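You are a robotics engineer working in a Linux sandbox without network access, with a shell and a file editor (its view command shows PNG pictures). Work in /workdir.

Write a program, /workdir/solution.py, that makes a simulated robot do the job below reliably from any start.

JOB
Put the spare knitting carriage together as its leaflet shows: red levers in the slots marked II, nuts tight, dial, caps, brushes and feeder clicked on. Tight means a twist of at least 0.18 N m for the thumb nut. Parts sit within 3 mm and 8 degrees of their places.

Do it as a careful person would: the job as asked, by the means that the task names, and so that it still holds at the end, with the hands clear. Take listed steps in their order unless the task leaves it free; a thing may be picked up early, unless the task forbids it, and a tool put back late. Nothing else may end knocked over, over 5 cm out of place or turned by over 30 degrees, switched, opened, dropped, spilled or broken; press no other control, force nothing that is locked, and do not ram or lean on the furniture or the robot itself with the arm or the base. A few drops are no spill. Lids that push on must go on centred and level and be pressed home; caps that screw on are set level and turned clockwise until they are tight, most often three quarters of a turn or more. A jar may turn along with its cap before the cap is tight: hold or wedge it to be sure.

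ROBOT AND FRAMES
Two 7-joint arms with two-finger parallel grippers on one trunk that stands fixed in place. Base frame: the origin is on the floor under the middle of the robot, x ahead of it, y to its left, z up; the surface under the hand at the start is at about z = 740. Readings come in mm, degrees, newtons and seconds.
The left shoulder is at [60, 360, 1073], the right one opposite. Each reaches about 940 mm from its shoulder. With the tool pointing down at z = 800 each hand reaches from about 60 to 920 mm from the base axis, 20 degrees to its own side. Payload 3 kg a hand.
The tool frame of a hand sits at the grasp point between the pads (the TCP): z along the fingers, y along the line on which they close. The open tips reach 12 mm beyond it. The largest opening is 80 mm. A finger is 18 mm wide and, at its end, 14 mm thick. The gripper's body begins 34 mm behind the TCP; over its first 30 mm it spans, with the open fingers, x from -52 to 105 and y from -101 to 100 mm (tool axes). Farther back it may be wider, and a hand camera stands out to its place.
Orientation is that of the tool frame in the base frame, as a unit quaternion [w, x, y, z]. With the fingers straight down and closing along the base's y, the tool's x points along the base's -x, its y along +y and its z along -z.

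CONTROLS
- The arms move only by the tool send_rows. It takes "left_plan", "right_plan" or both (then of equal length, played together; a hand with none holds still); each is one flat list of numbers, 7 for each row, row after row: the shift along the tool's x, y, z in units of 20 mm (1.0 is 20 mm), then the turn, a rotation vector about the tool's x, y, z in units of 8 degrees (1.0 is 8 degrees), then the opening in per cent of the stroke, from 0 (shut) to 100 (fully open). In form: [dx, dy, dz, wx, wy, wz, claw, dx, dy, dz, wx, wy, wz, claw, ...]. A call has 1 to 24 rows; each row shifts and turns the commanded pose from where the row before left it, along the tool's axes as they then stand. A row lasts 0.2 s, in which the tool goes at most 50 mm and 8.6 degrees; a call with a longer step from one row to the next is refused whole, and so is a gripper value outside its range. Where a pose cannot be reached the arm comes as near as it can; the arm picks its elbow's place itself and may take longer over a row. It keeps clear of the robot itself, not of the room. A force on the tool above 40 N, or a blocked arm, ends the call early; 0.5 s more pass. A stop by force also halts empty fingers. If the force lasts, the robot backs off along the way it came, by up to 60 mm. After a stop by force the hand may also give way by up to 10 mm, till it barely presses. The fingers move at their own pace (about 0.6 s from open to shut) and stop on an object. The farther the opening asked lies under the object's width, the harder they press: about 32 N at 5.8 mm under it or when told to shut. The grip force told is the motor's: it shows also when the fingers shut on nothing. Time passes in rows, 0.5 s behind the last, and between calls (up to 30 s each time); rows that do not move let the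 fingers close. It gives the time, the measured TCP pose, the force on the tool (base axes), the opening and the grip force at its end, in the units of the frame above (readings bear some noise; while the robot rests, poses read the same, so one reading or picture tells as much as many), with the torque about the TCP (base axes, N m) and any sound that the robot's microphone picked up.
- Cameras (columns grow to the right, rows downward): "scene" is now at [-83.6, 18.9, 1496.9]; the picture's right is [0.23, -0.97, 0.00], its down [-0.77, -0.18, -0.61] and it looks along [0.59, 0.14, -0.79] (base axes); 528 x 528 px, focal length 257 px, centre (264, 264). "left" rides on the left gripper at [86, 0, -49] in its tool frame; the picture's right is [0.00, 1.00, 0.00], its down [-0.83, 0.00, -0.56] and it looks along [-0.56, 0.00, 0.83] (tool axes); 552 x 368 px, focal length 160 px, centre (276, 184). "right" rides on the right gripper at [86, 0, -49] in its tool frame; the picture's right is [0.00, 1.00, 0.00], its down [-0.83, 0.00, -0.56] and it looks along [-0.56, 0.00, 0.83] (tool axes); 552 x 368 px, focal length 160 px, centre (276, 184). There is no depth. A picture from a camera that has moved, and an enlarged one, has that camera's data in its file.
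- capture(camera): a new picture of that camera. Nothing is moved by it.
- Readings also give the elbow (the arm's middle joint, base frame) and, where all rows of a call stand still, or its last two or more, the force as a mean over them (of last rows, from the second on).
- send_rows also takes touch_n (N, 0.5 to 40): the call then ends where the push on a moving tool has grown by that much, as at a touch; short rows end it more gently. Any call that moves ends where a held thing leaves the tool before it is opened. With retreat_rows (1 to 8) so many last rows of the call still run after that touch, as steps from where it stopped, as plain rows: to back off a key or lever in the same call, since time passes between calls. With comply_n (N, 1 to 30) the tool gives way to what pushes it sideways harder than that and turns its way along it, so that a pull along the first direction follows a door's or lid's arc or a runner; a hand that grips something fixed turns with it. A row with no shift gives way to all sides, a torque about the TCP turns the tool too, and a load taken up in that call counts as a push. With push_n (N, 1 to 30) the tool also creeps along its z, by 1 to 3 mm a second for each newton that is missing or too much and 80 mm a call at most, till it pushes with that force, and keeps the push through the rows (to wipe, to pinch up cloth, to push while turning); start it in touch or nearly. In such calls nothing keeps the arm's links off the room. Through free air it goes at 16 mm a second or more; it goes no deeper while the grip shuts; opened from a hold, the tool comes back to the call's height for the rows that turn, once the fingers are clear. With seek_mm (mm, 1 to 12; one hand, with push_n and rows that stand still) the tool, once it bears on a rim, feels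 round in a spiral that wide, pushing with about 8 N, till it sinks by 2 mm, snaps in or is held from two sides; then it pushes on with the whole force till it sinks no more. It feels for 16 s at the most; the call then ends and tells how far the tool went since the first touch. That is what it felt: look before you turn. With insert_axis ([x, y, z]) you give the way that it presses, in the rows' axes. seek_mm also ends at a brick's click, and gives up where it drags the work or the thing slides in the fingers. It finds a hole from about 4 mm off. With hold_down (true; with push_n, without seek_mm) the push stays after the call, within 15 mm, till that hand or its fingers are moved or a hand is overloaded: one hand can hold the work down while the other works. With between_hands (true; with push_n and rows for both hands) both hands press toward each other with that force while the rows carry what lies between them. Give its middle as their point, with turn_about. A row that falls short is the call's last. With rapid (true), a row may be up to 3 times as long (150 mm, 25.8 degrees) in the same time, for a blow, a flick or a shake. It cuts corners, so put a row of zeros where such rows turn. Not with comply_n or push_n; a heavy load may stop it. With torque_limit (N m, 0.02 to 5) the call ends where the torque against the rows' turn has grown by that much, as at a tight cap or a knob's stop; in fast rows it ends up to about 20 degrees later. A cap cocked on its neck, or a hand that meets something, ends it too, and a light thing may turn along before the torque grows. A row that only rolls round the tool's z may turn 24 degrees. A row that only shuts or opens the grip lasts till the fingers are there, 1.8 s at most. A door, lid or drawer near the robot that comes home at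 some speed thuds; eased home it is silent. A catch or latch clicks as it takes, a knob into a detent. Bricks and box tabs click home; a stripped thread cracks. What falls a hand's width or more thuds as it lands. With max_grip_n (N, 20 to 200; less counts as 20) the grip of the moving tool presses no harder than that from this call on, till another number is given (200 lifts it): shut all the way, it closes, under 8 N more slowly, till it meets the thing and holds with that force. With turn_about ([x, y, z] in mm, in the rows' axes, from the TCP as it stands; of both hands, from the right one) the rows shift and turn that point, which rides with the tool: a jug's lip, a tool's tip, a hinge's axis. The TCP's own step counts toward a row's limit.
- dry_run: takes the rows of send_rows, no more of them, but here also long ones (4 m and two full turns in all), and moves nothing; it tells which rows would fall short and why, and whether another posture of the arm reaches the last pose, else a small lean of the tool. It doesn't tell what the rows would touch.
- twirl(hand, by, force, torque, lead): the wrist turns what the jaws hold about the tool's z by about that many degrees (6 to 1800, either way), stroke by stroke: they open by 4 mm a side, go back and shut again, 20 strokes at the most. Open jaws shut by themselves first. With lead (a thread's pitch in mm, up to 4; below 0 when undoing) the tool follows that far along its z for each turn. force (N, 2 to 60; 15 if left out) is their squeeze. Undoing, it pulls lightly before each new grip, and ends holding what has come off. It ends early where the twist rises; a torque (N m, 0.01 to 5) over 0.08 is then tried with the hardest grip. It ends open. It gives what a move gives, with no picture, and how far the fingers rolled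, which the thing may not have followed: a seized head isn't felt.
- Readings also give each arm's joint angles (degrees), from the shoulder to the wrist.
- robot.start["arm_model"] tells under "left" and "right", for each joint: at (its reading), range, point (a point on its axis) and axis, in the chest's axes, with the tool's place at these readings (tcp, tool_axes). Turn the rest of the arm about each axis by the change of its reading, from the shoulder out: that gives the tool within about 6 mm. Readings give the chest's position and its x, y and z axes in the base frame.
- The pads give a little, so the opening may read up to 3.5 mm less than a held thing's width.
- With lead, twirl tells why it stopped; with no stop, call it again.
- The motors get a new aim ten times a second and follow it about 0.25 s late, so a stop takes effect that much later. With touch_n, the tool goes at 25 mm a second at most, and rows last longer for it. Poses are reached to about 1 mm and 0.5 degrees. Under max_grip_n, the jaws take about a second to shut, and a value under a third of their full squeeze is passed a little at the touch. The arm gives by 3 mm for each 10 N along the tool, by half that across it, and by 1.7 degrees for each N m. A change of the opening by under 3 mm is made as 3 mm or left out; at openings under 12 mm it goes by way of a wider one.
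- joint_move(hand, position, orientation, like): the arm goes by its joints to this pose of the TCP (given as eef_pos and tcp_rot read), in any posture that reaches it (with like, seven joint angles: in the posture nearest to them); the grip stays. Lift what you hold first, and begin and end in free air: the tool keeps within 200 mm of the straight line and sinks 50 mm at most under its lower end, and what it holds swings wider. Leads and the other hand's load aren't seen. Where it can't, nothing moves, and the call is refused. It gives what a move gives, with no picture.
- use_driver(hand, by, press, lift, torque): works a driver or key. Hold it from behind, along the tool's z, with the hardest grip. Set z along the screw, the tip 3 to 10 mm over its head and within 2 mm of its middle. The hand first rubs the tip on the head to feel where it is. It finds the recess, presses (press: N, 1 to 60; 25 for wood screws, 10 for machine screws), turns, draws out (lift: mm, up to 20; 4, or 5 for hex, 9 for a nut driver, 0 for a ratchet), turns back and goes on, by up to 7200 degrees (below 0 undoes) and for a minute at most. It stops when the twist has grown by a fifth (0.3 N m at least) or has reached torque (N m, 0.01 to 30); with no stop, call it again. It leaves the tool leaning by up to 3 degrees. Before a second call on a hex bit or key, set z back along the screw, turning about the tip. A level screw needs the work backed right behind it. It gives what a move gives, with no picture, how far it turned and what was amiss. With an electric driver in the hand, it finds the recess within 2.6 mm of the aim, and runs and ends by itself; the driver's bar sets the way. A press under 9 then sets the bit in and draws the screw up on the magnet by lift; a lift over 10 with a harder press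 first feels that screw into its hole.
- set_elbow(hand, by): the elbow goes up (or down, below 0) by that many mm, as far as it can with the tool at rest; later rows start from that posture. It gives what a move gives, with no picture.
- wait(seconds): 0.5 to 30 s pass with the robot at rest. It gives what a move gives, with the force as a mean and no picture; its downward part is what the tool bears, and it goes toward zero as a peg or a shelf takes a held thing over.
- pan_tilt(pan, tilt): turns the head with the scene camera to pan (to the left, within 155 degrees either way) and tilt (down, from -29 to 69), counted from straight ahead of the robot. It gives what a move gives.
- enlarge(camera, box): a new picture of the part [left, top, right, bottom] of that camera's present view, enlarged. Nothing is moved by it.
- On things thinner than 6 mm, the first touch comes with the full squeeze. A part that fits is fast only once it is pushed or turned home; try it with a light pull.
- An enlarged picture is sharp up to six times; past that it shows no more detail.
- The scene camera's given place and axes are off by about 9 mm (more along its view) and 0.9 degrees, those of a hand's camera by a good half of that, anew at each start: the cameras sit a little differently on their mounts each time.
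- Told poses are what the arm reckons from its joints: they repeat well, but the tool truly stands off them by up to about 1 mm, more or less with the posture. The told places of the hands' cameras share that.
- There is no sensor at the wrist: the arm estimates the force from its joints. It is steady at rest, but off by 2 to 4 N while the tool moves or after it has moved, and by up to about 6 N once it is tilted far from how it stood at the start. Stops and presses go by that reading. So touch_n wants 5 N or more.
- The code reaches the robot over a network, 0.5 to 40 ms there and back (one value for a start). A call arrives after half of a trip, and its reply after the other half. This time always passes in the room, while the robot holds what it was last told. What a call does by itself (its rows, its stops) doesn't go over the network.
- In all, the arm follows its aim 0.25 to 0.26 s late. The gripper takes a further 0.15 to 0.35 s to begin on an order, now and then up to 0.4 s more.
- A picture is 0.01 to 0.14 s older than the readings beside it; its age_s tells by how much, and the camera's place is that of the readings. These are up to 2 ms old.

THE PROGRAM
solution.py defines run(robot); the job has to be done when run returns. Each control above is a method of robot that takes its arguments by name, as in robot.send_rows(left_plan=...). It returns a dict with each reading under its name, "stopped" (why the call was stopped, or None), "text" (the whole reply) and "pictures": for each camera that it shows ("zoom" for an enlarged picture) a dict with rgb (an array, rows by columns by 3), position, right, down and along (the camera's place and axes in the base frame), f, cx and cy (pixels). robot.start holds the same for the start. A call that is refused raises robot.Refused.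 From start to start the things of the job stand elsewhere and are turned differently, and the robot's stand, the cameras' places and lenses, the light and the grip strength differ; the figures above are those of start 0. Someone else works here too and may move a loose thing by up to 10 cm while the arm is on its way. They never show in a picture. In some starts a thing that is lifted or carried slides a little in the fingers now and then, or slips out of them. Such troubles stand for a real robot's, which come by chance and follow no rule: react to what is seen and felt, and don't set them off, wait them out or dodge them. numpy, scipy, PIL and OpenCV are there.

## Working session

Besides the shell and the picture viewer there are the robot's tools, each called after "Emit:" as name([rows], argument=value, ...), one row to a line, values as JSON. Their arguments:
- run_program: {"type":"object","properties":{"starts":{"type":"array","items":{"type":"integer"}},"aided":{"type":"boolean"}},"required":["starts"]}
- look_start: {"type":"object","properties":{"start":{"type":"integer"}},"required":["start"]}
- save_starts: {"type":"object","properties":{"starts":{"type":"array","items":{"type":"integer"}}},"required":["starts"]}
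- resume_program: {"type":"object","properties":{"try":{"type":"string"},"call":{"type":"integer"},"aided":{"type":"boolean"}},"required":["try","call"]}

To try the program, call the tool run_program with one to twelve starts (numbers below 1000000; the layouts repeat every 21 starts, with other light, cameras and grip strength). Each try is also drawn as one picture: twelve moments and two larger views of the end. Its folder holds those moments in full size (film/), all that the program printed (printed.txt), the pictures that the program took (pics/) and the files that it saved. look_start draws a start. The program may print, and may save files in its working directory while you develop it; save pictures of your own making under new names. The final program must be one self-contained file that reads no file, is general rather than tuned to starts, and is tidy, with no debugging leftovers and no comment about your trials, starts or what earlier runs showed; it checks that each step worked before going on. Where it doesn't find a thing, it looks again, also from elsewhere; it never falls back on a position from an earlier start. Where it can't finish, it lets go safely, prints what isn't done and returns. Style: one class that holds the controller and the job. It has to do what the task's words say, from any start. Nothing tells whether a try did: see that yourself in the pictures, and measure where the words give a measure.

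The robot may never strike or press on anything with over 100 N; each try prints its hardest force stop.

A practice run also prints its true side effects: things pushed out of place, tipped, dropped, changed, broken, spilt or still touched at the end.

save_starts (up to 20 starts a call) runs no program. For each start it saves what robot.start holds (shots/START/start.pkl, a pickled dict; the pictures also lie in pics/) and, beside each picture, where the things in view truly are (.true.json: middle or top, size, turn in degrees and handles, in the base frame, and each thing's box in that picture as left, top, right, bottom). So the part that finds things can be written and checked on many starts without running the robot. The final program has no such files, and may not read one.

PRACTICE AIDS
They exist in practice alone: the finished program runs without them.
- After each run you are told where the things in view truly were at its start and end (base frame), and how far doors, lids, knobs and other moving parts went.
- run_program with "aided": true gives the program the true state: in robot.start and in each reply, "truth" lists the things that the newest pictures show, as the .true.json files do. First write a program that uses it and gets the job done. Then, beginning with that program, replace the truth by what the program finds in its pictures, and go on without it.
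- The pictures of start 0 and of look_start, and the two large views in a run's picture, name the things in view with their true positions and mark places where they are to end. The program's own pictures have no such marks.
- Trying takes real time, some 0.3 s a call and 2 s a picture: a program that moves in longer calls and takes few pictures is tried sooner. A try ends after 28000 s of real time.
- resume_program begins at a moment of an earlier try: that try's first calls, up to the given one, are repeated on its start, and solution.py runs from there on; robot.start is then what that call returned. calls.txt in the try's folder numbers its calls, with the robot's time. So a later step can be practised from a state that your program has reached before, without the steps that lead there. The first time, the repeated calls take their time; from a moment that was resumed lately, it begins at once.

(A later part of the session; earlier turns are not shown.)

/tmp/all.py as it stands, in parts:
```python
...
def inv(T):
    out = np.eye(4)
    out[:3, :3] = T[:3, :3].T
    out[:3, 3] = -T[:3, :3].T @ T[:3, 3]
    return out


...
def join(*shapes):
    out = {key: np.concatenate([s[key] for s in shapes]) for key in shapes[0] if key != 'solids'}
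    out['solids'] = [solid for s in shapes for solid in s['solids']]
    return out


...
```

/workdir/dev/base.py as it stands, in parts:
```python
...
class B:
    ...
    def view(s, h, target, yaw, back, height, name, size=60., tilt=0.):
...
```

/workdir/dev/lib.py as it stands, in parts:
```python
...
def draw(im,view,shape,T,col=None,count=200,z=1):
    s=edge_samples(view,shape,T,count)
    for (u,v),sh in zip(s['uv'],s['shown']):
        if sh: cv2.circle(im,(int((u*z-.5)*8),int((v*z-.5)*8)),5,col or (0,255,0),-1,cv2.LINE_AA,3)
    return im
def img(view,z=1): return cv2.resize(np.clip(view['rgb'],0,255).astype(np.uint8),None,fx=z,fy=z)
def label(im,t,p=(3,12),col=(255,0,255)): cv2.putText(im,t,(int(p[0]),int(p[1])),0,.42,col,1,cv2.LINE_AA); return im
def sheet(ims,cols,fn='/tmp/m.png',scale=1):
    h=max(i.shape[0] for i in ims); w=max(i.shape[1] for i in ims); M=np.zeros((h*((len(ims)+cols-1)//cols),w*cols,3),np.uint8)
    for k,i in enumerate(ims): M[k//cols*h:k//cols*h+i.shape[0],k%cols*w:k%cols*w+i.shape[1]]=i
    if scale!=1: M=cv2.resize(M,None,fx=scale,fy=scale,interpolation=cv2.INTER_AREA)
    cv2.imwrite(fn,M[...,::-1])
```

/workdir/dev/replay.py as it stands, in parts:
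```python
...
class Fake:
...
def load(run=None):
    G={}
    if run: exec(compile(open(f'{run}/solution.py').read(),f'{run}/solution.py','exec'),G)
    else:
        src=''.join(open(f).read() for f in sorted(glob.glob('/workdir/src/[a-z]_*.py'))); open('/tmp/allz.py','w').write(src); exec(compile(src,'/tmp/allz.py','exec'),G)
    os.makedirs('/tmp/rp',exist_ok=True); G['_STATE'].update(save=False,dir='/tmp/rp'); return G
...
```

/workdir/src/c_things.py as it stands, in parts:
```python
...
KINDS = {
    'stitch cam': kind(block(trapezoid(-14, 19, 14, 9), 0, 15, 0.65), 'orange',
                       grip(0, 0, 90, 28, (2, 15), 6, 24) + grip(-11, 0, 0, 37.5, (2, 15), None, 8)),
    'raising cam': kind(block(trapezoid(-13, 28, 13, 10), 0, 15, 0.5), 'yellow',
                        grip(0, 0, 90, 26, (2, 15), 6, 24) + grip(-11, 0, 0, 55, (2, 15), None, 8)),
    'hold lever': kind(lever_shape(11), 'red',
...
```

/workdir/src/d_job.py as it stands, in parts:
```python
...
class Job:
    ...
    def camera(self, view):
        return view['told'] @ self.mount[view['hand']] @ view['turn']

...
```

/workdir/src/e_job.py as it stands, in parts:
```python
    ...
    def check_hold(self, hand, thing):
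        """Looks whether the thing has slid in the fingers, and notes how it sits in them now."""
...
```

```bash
        note('slide', (options[best][1] @ inv(before) @ pose((0, 0, 5)))[:3, 3] - (0, 0, 5), turn_of(options[best][1] @ inv(before)), 'ways', ways, 'scores', [s for s, _ in options], 'width', self.width(hand))  #DEV
        if ways[best] > 1:
            thing['looked'] = options[best][1]
            thing['held'] = thing['looked'] @ inv(before) @ thing['held']

    # ------------------------------------------------------------ putting down and fitting

    def let_go(self, opening):
        """Opens the fingers round the held thing and takes them straight up."""
        (thing, hand), self.carrying = (self.carrying['thing'], self.carrying['hand']), None
        thing['pose'] = self.tcp(hand) @ thing['held']
        self.set_claw(hand, max(opening, self.width(hand) + 6))
        self.rise(hand, 55)

    def put_down(self, plan):
        """Sets the held thing on the table: at the plan's spot, or at another, or back where it was."""
        thing, hand = plan['thing'], plan['hand']
        others = self.settings_down(dict(plan, hold=inv(thing['held'])), self.surroundings(thing))
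        goals = itertools.chain([plan['goal']] * plan['fetching'], (way['goal'] for way in itertools.islice(others, 2)))
        for goal in itertools.chain(goals, [plan['start']]):
            seat = goal @ inv(thing['held'])
            if thing['kind'] != 'handle':       # a hand that leans sideways has tipped the thing a little
                lean = np.degrees(np.arcsin(seat[2, 1])) * unit(np.cross(seat[:3, 1], (0, 0, 1)))
                seat = nudged(seat, (0, 0, 0, *-lean / 2))
            with contextlib.suppress(Unreachable):
                self.travel(hand, lifted(seat, 22))
                self.move(hand, [lifted(seat, 14), lifted(seat, -0.8)], 2, touch_n=7)
                note('put down', self.tcp(hand)[:3, 3] - seat[:3, 3], self.now[hand + '_contact_force'], self.width(hand), brief(self.now))  #DEV
                if self.tcp(hand)[2, 3] < seat[2, 3] + 9 or goal is plan['start']:
                    self.let_go(plan['opening'])
                    thing.update({'pose': goal, 'in the way': False, 'astray': tilt_of(plan['start']) > 25})
                    return
                self.shunned.append((hand, seat))
                self.rise(hand, 25)
        raise Trouble(f"the {thing['kind']} could not be set down")

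    def check_carriage(self, hand, goal, load):
        """Looks where the carriage stands round a goal, corrects what is known of it, and gives the goal anew."""
        shape = join(moved(BASE, inv(goal) @ self.base),
                     *[moved(KINDS[thing['kind']]['shape'], inv(goal) @ thing['pose']) for thing in self.fitted])
        around = apply(goal, ring(circle(45 + KINDS[load['kind']]['size'] / 3, sides=8), 0))
        view = self.photograph(hand, around, 0, [load])
        T, share = self.refine([view], shape, goal, (1.5, 1.5, 0.5, 0.05, 0.05, 0.3), (2.2, 1.4, 0.9, 0.7), 1200)
        note('carriage', T[:3, 3] - goal[:3, 3], wrap(yaw_of(T) - yaw_of(goal)), 'share', share)  #DEV
        if share < 0.5:
            return goal
        change = flat(*T[:2, 3], 0, yaw_of(T) - yaw_of(goal)) @ pose((*-goal[:2, 3], 0))
        self.base = change @ self.base
        for thing in self.fitted:
            thing['pose'] = change @ thing['pose']
        return change @ goal

    def engage(self, plan, step, seek):
        """Lowers the held thing into its guides, feeling round for them by seek mm if need be. True if it went in."""
        thing, hand, entry = plan['thing'], plan['hand'], step['entry']
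        self.travel(hand, lifted(plan['goal'] @ inv(thing['held']), entry + 26))
        self.check_hold(hand, thing)
        thing['pose'] = self.tcp(hand) @ thing['held']
        plan['goal'] = self.check_carriage(hand, plan['goal'], thing)
        seat = plan['goal'] @ inv(thing['held'])
        if self.fits(hand, seat, plan['width'] + RELEASE - 2, self.surroundings(thing), -1) == np.inf:
            raise Trouble(f"the {thing['kind']} sits badly in the fingers")

        def went_in():
            note('down', self.tcp(hand)[:3, 3] - seat[:3, 3], 'F', self.now[hand + '_contact_force'], 'w', self.width(hand), brief(self.now))  #DEV
            return self.tcp(hand)[2, 3] - seat[2, 3] < (3.5 if step['how'] == 'click' else 1.8)

        if not self.move(hand, [lifted(seat, entry + 18), lifted(seat, entry + 4)], 5, touch_n=12):
            # The joints lag a little behind their aim; the last stretch allows for that.
            lag = 0.6 * (self.tcp(hand) - seat)[:2, 3] + 0.4 * unit((seat[:3, 3] - shoulder(hand))[:2])
            self.move(hand, [pose((*-lag, z)) @ seat for z in (entry + 1.5, -1.5)], 2, touch_n=9)
        if seek and not went_in():
            self.send(hand, self.still(hand, 10), push_n=10, seek_mm=seek)
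        if went_in():
            if step['how'] != 'click':
                return True
            for force in (24, 32):
                if 'snap' not in self.heard:
                    self.move(hand, [lifted(self.aim[hand], seat[2, 3] - self.aim[hand][2, 3] - 14)], 1.5, touch_n=force)
                    went_in()  #DEV
        if step['how'] == 'click' and 'snap' in self.heard:
            return True
        self.move(hand, [lifted(self.aim[hand], entry + 8)], 4)
        return False

    def push_sinker_back(self, hand):
        """Takes the held sinker plate to the rear of its play, where its flange is clear of the nuts."""
        self.move(hand, [pose(apply(self.base, (2.5, 0, 0.5)) - self.base[:3, 3]) @ self.tcp(hand)], 1)
        note('pushed', self.now[hand + '_contact_force'])  #DEV

    def insert(self, plan, step):
        """Fits the held thing, lets go of it and looks at how it sits."""
        thing, hand, self.heard = plan['thing'], plan['hand'], ''
        with self.trying(hand, plan['goal'] @ plan['hold']):
            if not any(self.engage(plan, step, seek) for seek in (0, 3, 5)):
                raise Trouble(f"the {thing['kind']} did not go into its place")
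        if thing['kind'] == 'sinker plate':
            self.push_sinker_back(hand)
        self.let_go(plan['width'] + RELEASE)
        goal = plan['goal']
        view = self.photograph(hand, cloud_of(dict(thing, pose=goal)), 8, self.fitted)
        T, share = self.refine([view], KINDS[thing['kind']]['shape'], goal, (2, 2, 0.05, 0.05, 0.05, 2), (2.5, 1.5, 1, 0.7))
        note('seated', (T - goal)[:2, 3], turn_of(inv(goal) @ T)[2], 'share', share)  #DEV
        seen = share > 0.5 and misplacement(thing['kind'], T, goal) < 0.8
        thing.update(pose=between(goal, T, 0.5 * seen), step=step, doubtful=not seen and step['how'] != 'click')
        self.loose = without(self.loose, thing)
        self.fitted.append(thing)

    # ------------------------------------------------------------ the nuts

    def reach_for_nut(self, nut):
        """Takes open fingers down round a nut. Gives the hand and the angle through which it is free to turn."""
        axis, grids, options = np.array([*nut['pose'][:2, 3], self.base[2, 3] + NUT_TIPS + 12]), self.surroundings(nut), []
        for hand in HANDS:
            yaws = middle_yaw(hand, axis) + np.arange(-150, 151, 5)
            for free, run in itertools.groupby(
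                    yaws, lambda yaw: self.fits(hand, hand_pose(axis, yaw), NUT_CLEAR, grids, 0.3) < np.inf):
                run = list(run)
                options += [(hand, min(np.ptp(run) - 16, 138), np.mean(run))] * free
        hand, span, yaw = max(options, key=lambda option: option[1] + 40 * (option[0] == 'left'), default=(None, 0, 0))
        if span < 40:
            raise Trouble('there is no room to turn a nut')
        start = hand_pose(axis, yaw + span / 2)
        note('stroke', hand, span, 'from', yaw + span / 2)  #DEV
        self.use(hand)
        self.claw[hand] = NUT_CLEAR
        self.travel(hand, lifted(start, 40))
        if self.move(hand, [lifted(start, 24), start], 3, touch_n=9):
            self.rise(hand, 45)
            self.measure_nut(hand, nut)
            raise Trouble('the fingers met a nut')
        return hand, span

    def turn_nut(self, hand, span, turns, opening):
        """Turns a nut stroke by stroke with the fingers at this opening; clockwise, if the turns are positive."""
        start, count = self.aim[hand], int(np.ceil(abs(turns) * 360 / span))
        angle = abs(turns) * 360 / count
        forth, back = (opening, NUT_CLEAR) if turns > 0 else (NUT_CLEAR, opening)
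        for _ in range(count):
            if self.send(hand, rolls(angle, forth) + rolls(-angle, back) + rolls(0, NUT_CLEAR) * (turns < 0)):
                note('stroke stopped', brief(self.now))  #DEV
                self.set_claw(hand, NUT_CLEAR)
                self.move(hand, [start])

    def measure_nut(self, hand, nut):
        """Looks at a nut from above it, and gives how far it stands over its seat."""
        seat = lifted(self.place_of(nut['step']), -THREAD)
        seat[:3, :3] = nut['pose'][:3, :3]
        view = self.photograph(hand, cloud_of(nut), 10, without(self.fitted, nut))
        found = [self.refine([view], KINDS['nut']['shape'], lifted(seat, z), (0.7, 0.7, 1.5, 0.05, 0.05, 0.05),
                             (1.5, 1, 0.7)) for z in (0, THREAD / 2, THREAD)]
        nut['pose'] = max(found, key=lambda option: option[1])[0]
        note('nut at', nut['pose'][:3, 3] - seat[:3, 3], [(T[2, 3] - seat[2, 3], share) for T, share in found])  #DEV
        return nut['pose'][2, 3] - seat[2, 3]

    def run_down(self, nut):
        """Turns a nut down to just over its seat. If it is caught on the sinker plate's flange, it is eased back."""
        hand, span = self.reach_for_nut(nut)
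        self.turn_nut(hand, span, THREAD - 0.7, NUT_LIGHT)
        self.rise(hand, 55)
        nut['down'] = self.measure_nut(hand, nut) < THREAD / 2
        if not nut['down']:
            nut['caught'] = True
            raise Trouble('a nut did not run down')

    def free_nut(self, nut):
        """Eases a nut off the sinker plate's flange, and pushes the plate back."""
        hand, span = self.reach_for_nut(nut)
        self.turn_nut(hand, span, -0.7, 0)
        self.rise(hand, 55)
        nut['caught'] = False
        plate = next(thing for thing in self.fitted if thing['kind'] == 'sinker plate')
        for plan in itertools.islice(self.pick_ups(plate, self.surroundings(plate), False), 1):
            hand, at = plan['hand'], plan['start'] @ plan['hold']
            self.use(hand)
            self.claw[hand] = plan['opening']
            self.travel(hand, lifted(at, 40))
            if not self.move(hand, [lifted(at, 24), lifted(at, 1)], 3, touch_n=9):
                self.set_claw(hand, 0)
                self.push_sinker_back(hand)
                self.set_claw(hand, plan['opening'])
            self.rise(hand, 55)

    def twist_reached(self, hand, span):
        """Makes one slow stroke with the full grip, and gives the twist that the nut has taken."""
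        def readings(count, opening):
            for _ in range(count):
                self.send(hand, rolls(span / 24, opening) + rolls(0, opening) * 2)
                yield self.now[hand + '_wrist_torque'][2]

        start, idle = self.aim[hand], list(readings(5, NUT_CLEAR))
        twists = list(readings(19, 0))
        note('twist', np.mean(sorted(twists)[-3:]) - np.mean(idle), 'idle', idle, twists, 'F', self.now[hand + '_contact_force'], self.now[hand + '_grip_force'], self.heard)  #DEV
        self.set_claw(hand, NUT_CLEAR)
        self.move(hand, [start])
        return np.mean(sorted(twists)[-3:]) - np.mean(idle)

    def tighten(self, nut):
        """Turns a nut on till two strokes in a row show that it is tight, and looks that it is down on its seat."""
        hand, span = self.reach_for_nut(nut)
        tight = False
        for turns in (0.7, 0.5, 1, 1.5):
            self.turn_nut(hand, span, turns, NUT_LIGHT)
            tight = all(self.twist_reached(hand, span) > TIGHT for _ in range(2))
            if tight:
                break
        self.rise(hand, 55)
        nut['down'] = self.measure_nut(hand, nut) < THREAD / 2
        nut['tight'], nut['caught'] = tight and nut['down'], not nut['down']
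        if not nut['tight']:
            raise Trouble('a nut did not get tight')

    # ------------------------------------------------------------ the job

    def carry_out(self, plan, step=None):
        note('MOVE', len(self.fitted), plan['thing']['kind'], 'fetch' if plan['fetching'] else 'fit', plan['hand'], 'cost', plan['cost'], np.array(plan['angles']), 'from', plan['start'][:3, 3], 'to', plan['goal'][:3, 3], 'tilts', tilt_of(plan['start']), tilt_of(plan['goal']))  #DEV
        if not self.grasp(plan):
            return
        if plan['fetching']:
            self.put_down(plan)
        else:
            self.insert(plan, step)

    def fit(self, step):
        """Makes the next move toward fitting a step's part."""
        if not any(thing['kind'] == step['kind'] for thing in self.loose):
            self.find(step['kind'])
        plan = min((self.plan_with_neighbours(thing, self.place_of(step))
                    for thing in self.loose if thing['kind'] == step['kind']), key=cost_of)
        if not plan:
            for thing in self.loose:
                thing['astray'] = thing['kind'] == step['kind']
            raise Trouble(f"the fingers cannot get at the {step['kind']}")
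        self.carry_out(plan, step)

    def clear_away(self, thing):
        plan = self.plan_with_neighbours(thing, None)
        thing['in the way'] = bool(plan)
        if plan:
            self.carry_out(plan)

    def check_fitted(self, thing):
        """Takes a second look at a fitted part, and counts it as loose again if it is found out of its place."""
        place = thing['pose']
        if self.locate(thing, (0, 80, -80)) and misplacement(thing['kind'], thing['pose'], place) > 1.2:
            note('TROUBLE misplaced', thing['kind'], (thing['pose'] - place)[:3, 3], tilt_of(thing['pose']))  #DEV
            self.fitted = without(self.fitted, thing)
            self.loose.append({'kind': thing['kind'], 'pose': thing['pose'], 'in the way': True})
        thing.update(pose=place, doubtful=False)

    def after_drop(self):
        """Notes where the held thing fell, and which of the parts that only lie in their places it may have hit."""
        (thing, hand), self.carrying = (self.carrying['thing'], self.carrying['hand']), None
        thing.update(pose=self.tcp(hand) @ thing['held'], astray=True)
        for k, other in enumerate(self.fitted):
            near = np.linalg.norm((middle_of(other) - middle_of(thing))[:2]) < 30 + KINDS[thing['kind']]['size'] / 2
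            if near and other['step']['entry'] < 5 and not any(overlap(other, later) for later in self.fitted[k + 1:]):
                other['doubtful'] = True
        self.rise(hand, 45)

    def tasks(self):
        """Yields what remains to be done, in order, as words with a method and its subject."""
        if self.carrying:
            yield f"put down the {self.carrying['thing']['kind']}", self.put_down, self.carrying
        for flag, words, method, things in (('astray', 'find', self.search, self.loose),
                                            ('in the way', 'clear away', self.clear_away, self.loose),
                                            ('doubtful', 'check', self.check_fitted, self.fitted)):
            yield from ((f"{words} the {thing['kind']}", method, thing) for thing in things if thing.get(flag))
        nuts = []
        for step in self.steps:
            thing = next((thing for thing in self.fitted if thing['step'] is step), {})
            if not thing:
                yield f"fit a {step['kind']}", self.fit, step
            if step['how'] == 'screw':
                nuts.append(thing)
                if not thing.get('down'):
                    yield 'run a nut down', self.free_nut if thing.get('caught') else self.run_down, thing
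                if len(nuts) == 2:
                    yield from (('tighten a nut', self.tighten, nut) for nut in nuts if not nut.get('tight'))

    def assemble(self):
        """Takes up task after task. One that goes wrong is taken up again, as long as the job gets on."""
        troubles = collections.Counter()
        for _ in range(250):
            checkpoint(self)  #DEV
            words, method, subject = next(self.tasks(), (None, None, None))
            if not words:
                return
            try:
                method(subject)
            except Dropped as dropped:
                note('DROPPED', dropped, self.tcp(self.carrying['hand'])[:3, 3])  #DEV
                self.after_drop()
            except (Trouble, self.robot.Refused) as trouble:
                note('TROUBLE', words, '-', trouble)  #DEV
                troubles[len(self.fitted)] += 1
                if troubles[len(self.fitted)] > 9:
                    raise

    def clear_hands(self):
        """Sets down whatever is still held, and takes both hands away from the work."""
        failures = Trouble, Dropped, self.robot.Refused
        if self.carrying:
            with contextlib.suppress(*failures):
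                self.put_down(self.carrying)
        if self.carrying:
            hand = self.carrying['hand']
            with contextlib.suppress(*failures):
                self.move(hand, [lifted(self.aim[hand], self.table + 12 - self.aim[hand][2, 3])], 4, touch_n=7)
            with contextlib.suppress(*failures):
                self.let_go(0)
        for hand in HANDS:
            with contextlib.suppress(*failures):
                if self.leaflet is not None:
                    self.park(hand)

    def run(self):
        try:
            self.survey()
            note('base', self.base[:3, 3], yaw_of(self.base), 'leaflet', (inv(self.base) @ self.leaflet)[:3, 3], yaw_of(self.leaflet))  #DEV
            note('stock', len(self.loose), ' '.join(f"{t['kind']}({t['pose'][0, 3]:.0f},{t['pose'][1, 3]:.0f})" for t in self.loose))  #DEV
            self.mark_the_rear()
            self.assemble()
        except (Trouble, self.robot.Refused) as trouble:
            print(f'Giving up: {trouble}.')
        finally:
            self.clear_hands()
        undone = [words for words, _, _ in self.tasks()]
        print('Not done: ' + ', '.join(undone) + '.' if undone else 'The carriage is put together.')


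def run(robot):
    Job(robot).run()
EOF
python3 - <<'EOF'
import re
p='/workdir/src/c_things.py'; s=open(p).read()
s=s.replace('''def overlap(one, other):''','''def misplacement(name, T, goal):
    """How far a part at T is from its goal, as a share of the 3 mm and 8 degrees that are allowed."""
    spin = KINDS[name]['spin']
    turn = min(angle_between(T @ flat(0, 0, 0, yaw), goal) for yaw in range(0, 360, 2 if spin == ROUND else spin))
    return max(distance(T, goal) / 3, turn / 8)


def overlap(one, other):''')
s=s.replace('''TIGHT = 0.24        # N m; 0.18 are asked for, and the reading is noisy
''','''NUT_CLEAR, NUT_LIGHT = 33.0, 21.0       # openings at which the fingers pass round a nut, and hold it lightly
TIGHT = 0.22        # N m; 0.18 are asked for, and the reading is noisy
''')
s=s.replace('''RELEASE = 8.0       # by how much the fingers open to let a fitted part go
''','''def rolls(angle, opening):
    """Rows that bring the fingers to an opening and then roll the tool by an angle."""
    count, rest = int(np.ceil(abs(angle) / 23.5)), [[0, 0, 0, 0, 0, 0, opening / 0.8]]
    return rest + [[0, 0, 0, 0, 0, angle / count / 8, opening / 0.8] for _ in range(count)] + rest


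def slid(held, change):
    """A held part's pose in the tool's frame, shifted and turned about the middle of the pads."""
    return pose(change[:3]) @ turned_about((0, 0, 5), change[3:]) @ held


RELEASE = 8.0       # by how much the fingers open to let a fitted part go
# The hand's pitch as it takes a fallen part and as it sets it down.
TURNINGS = [pair[::order] for pair in ((-28, 48), (-22, 44), (-12, 48), (-28, 30)) for order in (1, -1)]
''')
s=s.replace('''                out.append(dict(hold=hold, width=way['width'], opening=opening, cost=cost, angles=(pitch, roll, skew)))
''','''                out.append(dict(hold=hold, width=way['width'], opening=opening, cost=cost, rest=np.eye(4),
                                spin=KINDS[name]['spin']))
                out[-1]['angles'] = pitch, roll, skew  #DEV
''')
s+='''

def turning_holds(name, T):
    """Ways to hold a part that has fallen over at T, so as to set it down nearer upright: at rest over the origin."""
    part, out = KINDS[name], []
    for way, spin, (take, put) in itertools.product(part['grips'], range(0, 360, part['spin']), TURNINGS):
        frame = flat(0, 0, 0, spin) @ flat(*way['at'], 0, way['yaw'])
        up = (T @ frame)[2, :3]
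        lean = np.degrees(np.arctan2(-up[0], up[2]))
        if abs(up[1]) > (0.135 if part['spin'] == ROUND else 0.3) or (abs(lean) < 150 and lean * (put - take) > 0):
            continue
        left = 0 if abs(put - take) > abs(lean) else wrap(lean + put - take)
        if part['spin'] == ROUND and way is not part['grips'][0] or abs(lean) > 150 and abs(up[1]) > 0.1:
            continue
        rest = pose(turn=(0, left, 0)) @ inv(frame)
        rest[2, 3] -= apply(rest, part['cloud'])[:, 2].min()
        lying = lifted(T, -apply(T, part['cloud'])[:, 2].min())
        hand, opening = hand_pose((0, 0, 0), 0, take - lean), way['width'] + 14
        places = lattice(np.arange(-15, 15.1), [0], np.arange(way['face'][0] - 10, way['face'][1] + 15))
        tips = apply(hand, ring(rect(-9, 9, -opening / 2 - 15, opening / 2 + 15), 12)) + places[:, None]
        clear = np.minimum(*(apply(P @ frame, tips)[..., 2].min(1) for P in (lying, rest))) > 1.3
        x, _, z = np.moveaxis((lattice([0], [0], np.arange(*way['face'])) - places[:, None]) @ hand[:3, :3], -1, 0)
        depth = np.clip(np.minimum(9 - abs(x), 9 - abs(z - 3)), 0, 4).sum(1) * clear
        if depth.max() > 8:
            out.append(dict(hold=frame @ pose(places[depth.argmax()]) @ hand, width=way['width'], opening=opening,
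                            rest=rest, spin=360,
                            cost=20 + 0.5 * abs(left - 90 * np.sign(left) * (abs(lean) > 150)) + 60 / depth.max()))
            out[-1]['angles'] = take, put, left, depth.max()  #DEV
    return out
'''
open(p,'w').write(s)
p='/workdir/src/d_job.py'; s=open(p).read()
s=s.replace('''# The hand's pitch as it takes a fallen part and as it sets it down.
TURNINGS = [pair[::order] for pair in ((-28, 48), (-22, 44), (-12, 48), (-28, 30)) for order in (1, -1)]
''','')
s=s.replace('''    def route(self, hand, goal, grids, cloud, bend):''','''    @contextlib.contextmanager
    def trying(self, hand, T):
        """If what follows runs into trouble, poses like this one cost more from then on."""
        try:
            yield
        except Trouble:
            self.shunned.append((hand, T))
            raise

    def route(self, hand, goal, grids, cloud, bend):''')
s=s.replace('''        for name in wanted.elements():
            self.find(name)
''','''        for name in wanted.elements():
            with contextlib.suppress(Trouble):
                self.find(name)
''')
s=s.replace('''        if self.locate(thing, (0, 80, -80)) or self.locate(thing, (-110, -35, 45)):
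            return True
        note('LOST', thing['kind'], middle_of(thing))  #DEV
        self.loose = without(self.loose, thing)
        return False
''','''        if self.locate(thing, (0, 80, -80)) or self.locate(thing, (-110, -35, 45)):
            x, y, _ = apply(inv(self.base), middle_of(thing))
            thing.update({'astray': False, 'in the way': abs(x) < 110 and abs(y) < 145})
        else:
            note('LOST', thing['kind'], middle_of(thing))  #DEV
            self.loose = without(self.loose, thing)
''')
open(p,'w').write(s)
p='/workdir/src/z_dev.py'; s=open(p).read()
s=s.replace('''def checkpoint(job):
    if _STATE['save']:''','''def inject(job, hand, path, load):
    pass


def checkpoint(job):
    if _STATE['save'] and _STATE.get('saved') != _STATE['n']:
        _STATE['saved'] = _STATE['n']''')
s=s.replace('''        (job.assemble if RESUME else job.run)()
''','''        if RESUME:
            job.survey = job.mark_the_rear = lambda: None
        job.run()
''').replace("if k != 'robot'}","if k not in ('robot', 'survey', 'mark_the_rear')}")
open(p,'w').write(s)
EOF
cat > dev/plan1.py <<'EOF'
from lib import *
import lib
lib.checkpoint=lambda j:0
LAY=pickle.load(open('/workdir/dev/lays.pkl','rb'))
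class R:
    class Refused(Exception): pass
def job(n):
    j=Job.__new__(Job); j.table=740.; j.base,j.leaflet,things=LAY[n]; j.loose=[dict(t) for t in things]; j.fitted=[]
    j.steps=leaflet_steps(-9); j.shunned=[]; j.carrying=None; j.robot=R; return j
EOF
cat > dev/plan2.py <<'EOF'
from plan1 import *
def sim(n):
    j=job(n); msg=[]; t0=time.time()
    def carry_out(plan,step=None):
        t=plan['thing']
        if plan['fetching'] or plan['cost']>12: msg.append(f"{len(j.fitted)}:{'F' if plan['fetching'] else 'D'} {t['kind']} {plan['hand'][0]}{plan['cost']:.0f}"+(str(tuple(map(int,plan['angles']))).replace(' ','') if any(plan['angles']) else ''))
        t['pose']=plan['goal']; t['in the way']=False
        if not plan['fetching']:
            t.update(step=step,down=True,tight=True); j.loose=without(j.loose,t); j.fitted.append(t)
            if step['how']=='screw': t['pose']=lifted(t['pose'],-6)
    j.carry_out=carry_out; j.search=lambda t:t.update(astray=False)
    try: j.mark_the_rear(); j.assemble()
    except Trouble as e: msg.append('FAIL '+str(e))
    return f"{n} ({time.time()-t0:.0f}s) "+', '.join(msg)
lib.note=lambda *a:0
if __name__=='__main__':
    from multiprocessing import Pool
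    for r in Pool(2).imap(sim,[int(a) for a in sys.argv[1:]] or range(20)): print(r,flush=True)
EOF
python3 dev/build.py && cd dev && OMP_NUM_THREADS=1 timeout 500 python3 plan2.py
```

```text
1967 lines
0 (5s) 19:F brush r47(-28,-14,0)
1 (6s) 6:F slip lever r52(-28,0,-32), 8:F tripper r23, 11:D handle l16(-8,0,0), 16:F nut r16, 19:D brush r14(-8,0,0)
2 (6s) 3:F hold lever l30(28,0,8), 4:F hold lever r34(37,0,8), 8:D tripper r23(-16,0,0), 11:F handle l35(-28,21,0), 13:F cap l28
3 (5s) 8:D tripper r22(16,0,0), 10:F dial r29(-28,0,0), 11:F handle l30(-15,0,-24)
4 (5s) 0:F nut l25, 3:F hold lever r21(-15,0,0), 4:F hold lever l28, 5:F slip lever r16, 10:F dial r38(-28,-7,0), 11:F handle l26(0,21,0)
5 (4s) 0:F nut l17, 1:F stitch cam l31(0,7,0), 2:D raising cam l14, 16:F nut r21(-15,0,0)
6 (4s) 8:D tripper l23(16,0,0), 11:F handle l25(0,21,0), 17:F feeder r64(44,-14,0)
7 (4s) 1:F stitch cam r38(-28,-7,0), 2:D raising cam l14, 6:D slip lever r23(-16,0,0), 8:D tripper r19(8,0,0), 11:F handle l23(0,14,0)
8 (4s) 2:D raising cam l12, 3:F hold lever r16, 11:F handle l23(0,14,0)
9 (5s) 1:D stitch cam l16(-8,0,0), 6:F slip lever r38(28,0,24), 11:F handle l33(28,14,0)
10 (4s) 4:D hold lever r24(-16,0,0), 5:D slip lever r17(-8,0,0), 6:F slip lever r67(-28,-14,-32), 19:D brush r23(-16,0,0)
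11 (4s) 2:F raising cam l44(-15,0,0), 2:D raising cam l13, 8:F tripper r17, 8:D tripper l20(16,0,0), 16:F nut r25(-28,0,0), 18:D brush r19(-16,0,0), 19:D brush r23(-16,0,0)
12 (4s) 0:F brush l17, 2:D raising cam l13, 9:F ring r40(-28,0,0)
13 (4s) 1:D stitch cam l15(8,0,0), 2:D raising cam l22, 4:F hold lever r25(-28,0,0), 9:F ring r20, 10:F dial r25(-28,0,0), 11:F handle l28(0,21,0), 13:D cap l21(16,0,0), 16:F nut r16
14 (5s) 2:D raising cam l12, 8:F tripper r16, 11:F handle l43(-15,7,0), 12:F cap r16, 19:D brush r17(-16,0,0)
15 (4s) 3:F hold lever r17, 8:D tripper r17(-8,0,0), 10:F dial r34(44,0,0), 17:F feeder r55(-28,-14,0), 19:D brush r17(-8,0,0)
16 (3s) 4:F hold lever r43(44,0,-8), 8:F tripper l27(0,0,-8), 11:F handle l42(-15,7,0), 13:D cap r17(-16,0,0), 16:F nut r25(-28,0,0), 18:D brush r23(-16,0,0)
17 (5s) 6:D slip lever r15(-8,0,0), 11:D handle l21(-16,0,0), 12:F cap r25(-28,0,0), 13:F cap r25(-28,0,0), 17:F feeder r26
18 (5s) 0:F nut l17, 0:F stitch cam r27(0,-7,0), 1:F stitch cam r34(-28,0,8), 2:D raising cam l12, 8:D tripper r22(-16,0,0), 11:D handle l20(-16,0,0)
19 (3s) 2:F raising cam r17, 3:F hold lever r16, 8:F tripper r16, 11:F handle l43(-28,14,-24), 16:F nut r28(-28,0,0), 17:D feeder r21(-16,0,0)
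```

```bash
cd /workdir && cat > dev/dump_hold.py <<'EOF'
import sys, pickle
from replay import *
run=sys.argv[1]; G=load(run); out=[]; Job=G['Job']; orig=Job.in_hand
G['note']=lambda *a:0; G['fit_edges']=G['_fit_edges']
def in_hand(self,view,thing):
    out.append(dict(view={k:v for k,v in view.items() if k!='overlay'},kind=thing['kind'],held=thing['held'].copy(),mount=dict(self.mount),who=sys._getframe(1).f_code.co_name,n=G['_STATE']['n']))
    return orig(self,view,thing)
Job.in_hand=in_hand
try: G['run'](Fake(run))
except BaseException as e: print(e)
pickle.dump(out,open('/tmp/hold_'+run.rstrip('/').split('/')[-1]+'.pkl','wb')); print(run,len(out))
EOF
cd dev; ls ../runs/021_start0 | grep -v "^f\|state"; export OMP_NUM_THREADS=1; (python3 dump_hold.py ../runs/021_start0; python3 dump_hold.py ../runs/021_start16; python3 dump_hold.py ../runs/021_start10) & python3 dump_hold.py ../runs/021_start2; wait
```

```text
calls.txt
log.pkl
notes.txt
pics
printed.txt
solution.py
../runs/021_start0 20
../runs/021_start2 51
../runs/021_start16 9
../runs/021_start10 12
```

```bash
cd /workdir/dev && cat > t_hold.py <<'EOF'
from lib import *
import lib
def note(*items):
    def text(v):
        if isinstance(v,(float,np.floating)): return f'{v:.2f}'
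        if isinstance(v,(np.ndarray,list,tuple)): return '['+' '.join(text(u) for u in v)+']'
        return str(v)
    print(tag,*[text(v) for v in items[1:-2]])
lib.note=note
for run in sys.argv[1:]:
    ims=[]
    for r in pickle.load(open(f'/tmp/hold_{run}.pkl','rb')):
        j=Job.__new__(Job); j.mount=r['mount']; v={k:x for k,x in r['view'].items() if k not in ('colours',)}
        if r['who']=='measure_hold':
            thing=dict(kind=r['kind'],held=r['held']); s,thing['looked']=j.in_hand(v,r['kind'],r['held']); first=s
        else:
            j.photograph=lambda *a:v; j.tcp=lambda h:v['tcp']; j.width=lambda h:0; tag=f"{r['n']} {r['kind']} {first:.2f}"
            t0=time.time(); j.check_hold('left',thing)
            ims.append(label(draw(img(v),v,KINDS[r['kind']]['shape'],inv(j.camera(v))@v['tcp']@thing['looked']),tag))
    sheet(ims,6,f'/tmp/h_{run}.png',0.55)
print(time.time()-t0)
EOF
python3 t_hold.py 021_start0 021_start2 021_start16 021_start10
```

```text
43 stitch cam 1.98 [0.21 -0.11 -0.24] [-0.01 0.46 -0.08] ways [0.52 0.52 1.76 1.85] scores [1.76 1.76 1.73 1.72]
60 stitch cam 1.84 [0.18 -0.02 -0.20] [-0.05 -0.36 -0.14] ways [0.40 1.08 0.63 1.28] scores [1.99 1.99 1.98 1.99]
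76 raising cam 1.53 [0.47 0.00 0.67] [0.48 0.87 -0.05] ways [1.38 4.11 1.84 3.88] scores [1.47 1.44 1.44 1.48]
91 hold lever 1.87 [0.10 0.03 -0.19] [-0.10 0.23 0.04] ways [0.31 6.27 0.31 4.45] scores [1.90 1.86 1.90 1.91]
107 hold lever 1.87 [0.15 0.05 -0.03] [0.55 -0.29 0.38] ways [0.51 0.51 4.12 5.82] scores [1.90 1.90 1.84 1.89]
124 slip lever 1.75 [0.31 0.09 -0.29] [-0.14 -0.29 0.15] ways [0.54 0.54 6.22 6.51] scores [1.84 1.84 1.70 1.72]
129 slip lever 1.75 [0.33 0.11 -0.31] [0.05 -0.38 0.04] ways [0.61 6.62 0.61 2.64] scores [1.86 1.80 1.86 1.87]
145 slip lever 1.82 [-0.13 0.03 0.14] [0.05 0.08 0.13] ways [0.22 0.69 0.68 1.28] scores [1.86 1.86 1.82 1.88]
150 slip lever 1.82 [-0.03 0.02 -0.02] [-0.05 1.70 -0.08] ways [1.29 1.29 2.09 3.86] scores [1.85 1.85 1.83 1.81]
157 slip lever 1.82 [-2.31 -0.17 4.00] [0.36 12.91 1.24] ways [5.68 6.74 6.72 6.78] scores [1.80 1.80 1.81 1.82]
179 slip lever 1.89 [-0.03 0.06 0.08] [-0.04 0.31 0.17] ways [0.24 0.24 1.30 4.05] scores [1.87 1.87 1.85 1.81]
56 stitch cam 1.84 [0.02 -0.08 0.05] [0.13 -0.40 0.20] ways [0.21 0.21 0.94 0.94] scores [1.83 1.83 1.84 1.84]
73 stitch cam 1.95 [0.11 -0.02 -0.10] [-0.25 -0.23 -0.13] ways [0.27 0.27 0.59 1.13] scores [1.93 1.93 1.93 1.95]
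78 stitch cam 1.95 [0.12 -0.03 -0.10] [-0.25 -0.25 -0.07] ways [0.28 0.28 0.59 1.15] scores [1.94 1.94 1.95 1.94]
104 raising cam 1.28 [-0.07 -0.01 -0.04] [-0.17 -0.58 0.03] ways [0.42 1.90 1.54 2.72] scores [1.26 1.26 1.24 1.26]
130 hold lever 1.84 [0.07 0.05 -0.26] [0.18 0.72 0.00] ways [0.51 0.51 4.11 5.92] scores [1.84 1.84 1.86 1.86]
158 hold lever 1.88 [1.07 -0.14 4.05] [0.74 -1.38 -1.59] ways [1.57 4.55 4.45 4.16] scores [1.03 1.91 1.93 1.66]
163 hold lever 1.88 [-0.22 -0.04 0.11] [-0.06 0.30 0.04] ways [0.28 0.28 2.01 0.75] scores [1.93 1.93 1.92 1.94]
202 slip lever 1.75 [1.21 0.04 -0.81] [0.13 -1.33 0.18] ways [0.52 6.57 3.26 1.89] scores [1.75 1.72 1.79 1.82]
230 slip lever 1.87 [0.13 -0.02 0.13] [-0.06 -0.50 -0.18] ways [0.28 1.14 1.73 0.81] scores [1.85 1.86 1.87 1.86]
245 cover 1.24 [0.05 -0.04 0.02] [0.02 -0.01 0.04] ways [0.13 0.13 0.13 0.13] scores [1.09 1.09 1.09 1.11]
262 tripper 1.86 [-0.17 -0.01 0.15] [0.11 0.04 0.09] ways [0.25 9.76 0.59 0.65] scores [1.81 1.63 1.82 1.82]
277 ring 1.83 [0.31 -0.01 -0.27] [-0.01 0.33 -0.09] ways [0.20 0.20 1.62 0.55] scores [1.64 1.64 1.59 1.68]
282 ring 1.83 [0.31 -0.01 -0.26] [-0.00 0.33 -0.03] ways [0.17 0.17 1.70 0.54] scores [1.64 1.64 1.62 1.68]
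298 dial 1.73 [-1.07 -0.18 0.29] [0.08 -0.52 0.04] ways [0.68 0.68 1.29 0.89] scores [1.66 1.66 1.69 1.62]
303 dial 1.73 [-0.01 -0.03 0.01] [-0.04 0.03 -0.07] ways [0.51 0.51 0.06 1.02] scores [1.68 1.68 1.66 1.67]
309 dial 1.73 [0.00 -0.02 -0.07] [-0.06 0.74 -0.02] ways [0.87 0.87 1.34 0.37] scores [1.68 1.68 1.66 1.68]
339 handle 1.59 [-0.09 0.00 0.10] [-0.05 -0.00 -0.08] ways [0.21 0.21 4.47 0.33] scores [1.34 1.34 1.18 1.32]
355 cap 1.82 [-0.14 -0.02 0.11] [0.10 0.50 -0.03] ways [0.26 0.26 1.35 0.42] scores [1.85 1.85 1.85 1.80]
371 cap 1.84 [-0.14 -0.09 0.03] [0.14 0.90 -0.01] ways [0.28 0.28 1.40 1.10] scores [1.83 1.83 1.81 1.81]
391 sinker plate 1.27 [0.05 0.05 -0.09] [0.16 0.54 0.28] ways [0.66 1.43 0.81 1.96] scores [1.41 1.41 1.44 1.35]
406 nut 1.92 [-0.04 -0.01 0.05] [0.13 -0.08 -0.01] ways [0.11 0.57 0.11 3.90] scores [1.57 1.56 1.57 0.98]
465 nut 1.85 [0.05 0.02 -0.01] [0.10 -0.05 0.03] ways [0.07 0.07 0.47 0.56] scores [1.71 1.71 1.72 1.70]
527 feeder 1.62 [-0.22 -0.01 -0.04] [0.07 0.01 -0.01] ways [0.23 0.23 0.39 0.75] scores [1.62 1.62 1.61 1.60]
533 feeder 1.62 [0.36 -0.03 -0.68] [-1.15 6.85 0.25] ways [0.55 2.45 2.62 2.63] scores [1.01 1.64 1.65 1.65]
561 brush 1.38 [0.15 -0.04 -0.06] [0.17 0.73 -0.25] ways [0.43 2.88 3.12 0.43] scores [1.46 1.49 1.51 1.46]
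577 brush 1.40 [0.03 -0.01 0.01] [0.04 -0.22 0.07] ways [0.07 1.18 0.07 0.19] scores [1.35 1.38 1.35 1.35]
583 brush 1.40 [0.89 -0.04 -1.19] [-0.29 5.50 0.12] ways [1.29 3.34 1.21 5.46] scores [1.35 1.45 1.28 1.32]
589 brush 1.40 [-0.55 0.06 0.34] [0.08 -1.62 -0.20] ways [1.17 1.17 0.61 1.31] scores [1.44 1.44 1.41 1.42]
48 stitch cam 1.85 [0.10 0.06 -0.03] [0.13 0.05 0.16] ways [0.19 0.19 0.72 1.29] scores [1.85 1.85 1.86 1.84]
64 stitch cam 1.84 [0.05 0.03 -0.07] [-0.15 -0.27 -0.18] ways [0.23 0.23 0.82 0.93] scores [1.98 1.98 1.99 1.99]
80 raising cam 1.10 [0.84 -0.27 -1.47] [-1.00 -2.72 0.73] ways [0.23 3.16 3.37 2.11] scores [0.97 1.29 1.28 0.95]
85 raising cam 1.10 [-0.26 -0.10 0.26] [-0.28 0.42 0.03] ways [0.51 1.35 0.84 2.96] scores [1.32 1.29 1.31 1.00]
101 hold lever 1.86 [-0.34 0.19 0.08] [0.54 0.91 0.53] ways [0.67 2.27 0.67 0.59] scores [1.88 1.90 1.88 1.90]
44 stitch cam 1.84 [0.17 -0.03 -0.18] [-0.15 -0.01 -0.24] ways [0.33 0.33 0.78 1.44] scores [1.72 1.72 1.72 1.72]
61 stitch cam 1.84 [0.16 0.01 -0.09] [0.30 -0.24 0.15] ways [0.32 0.32 0.93 1.38] scores [1.60 1.60 1.60 1.61]
76 raising cam 1.23 [0.45 -0.15 -0.51] [0.56 2.71 -0.70] ways [0.48 1.62 2.82 2.18] scores [1.22 1.20 1.27 1.33]
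93 hold lever 1.88 [0.38 -0.18 -0.12] [-0.27 -0.45 -0.31] ways [0.55 0.50 2.00 0.55] scores [1.86 1.84 1.87 1.86]
120 hold lever 1.82 [-0.05 0.00 0.02] [-0.20 -0.04 -0.35] ways [0.33 0.33 5.43 1.44] scores [1.91 1.91 1.85 1.90]
136 slip lever 1.90 [0.05 0.01 -0.08] [0.12 0.42 -0.03] ways [0.27 0.27 0.71 0.78] scores [1.87 1.87 1.87 1.87]
0.2760341167449951
```

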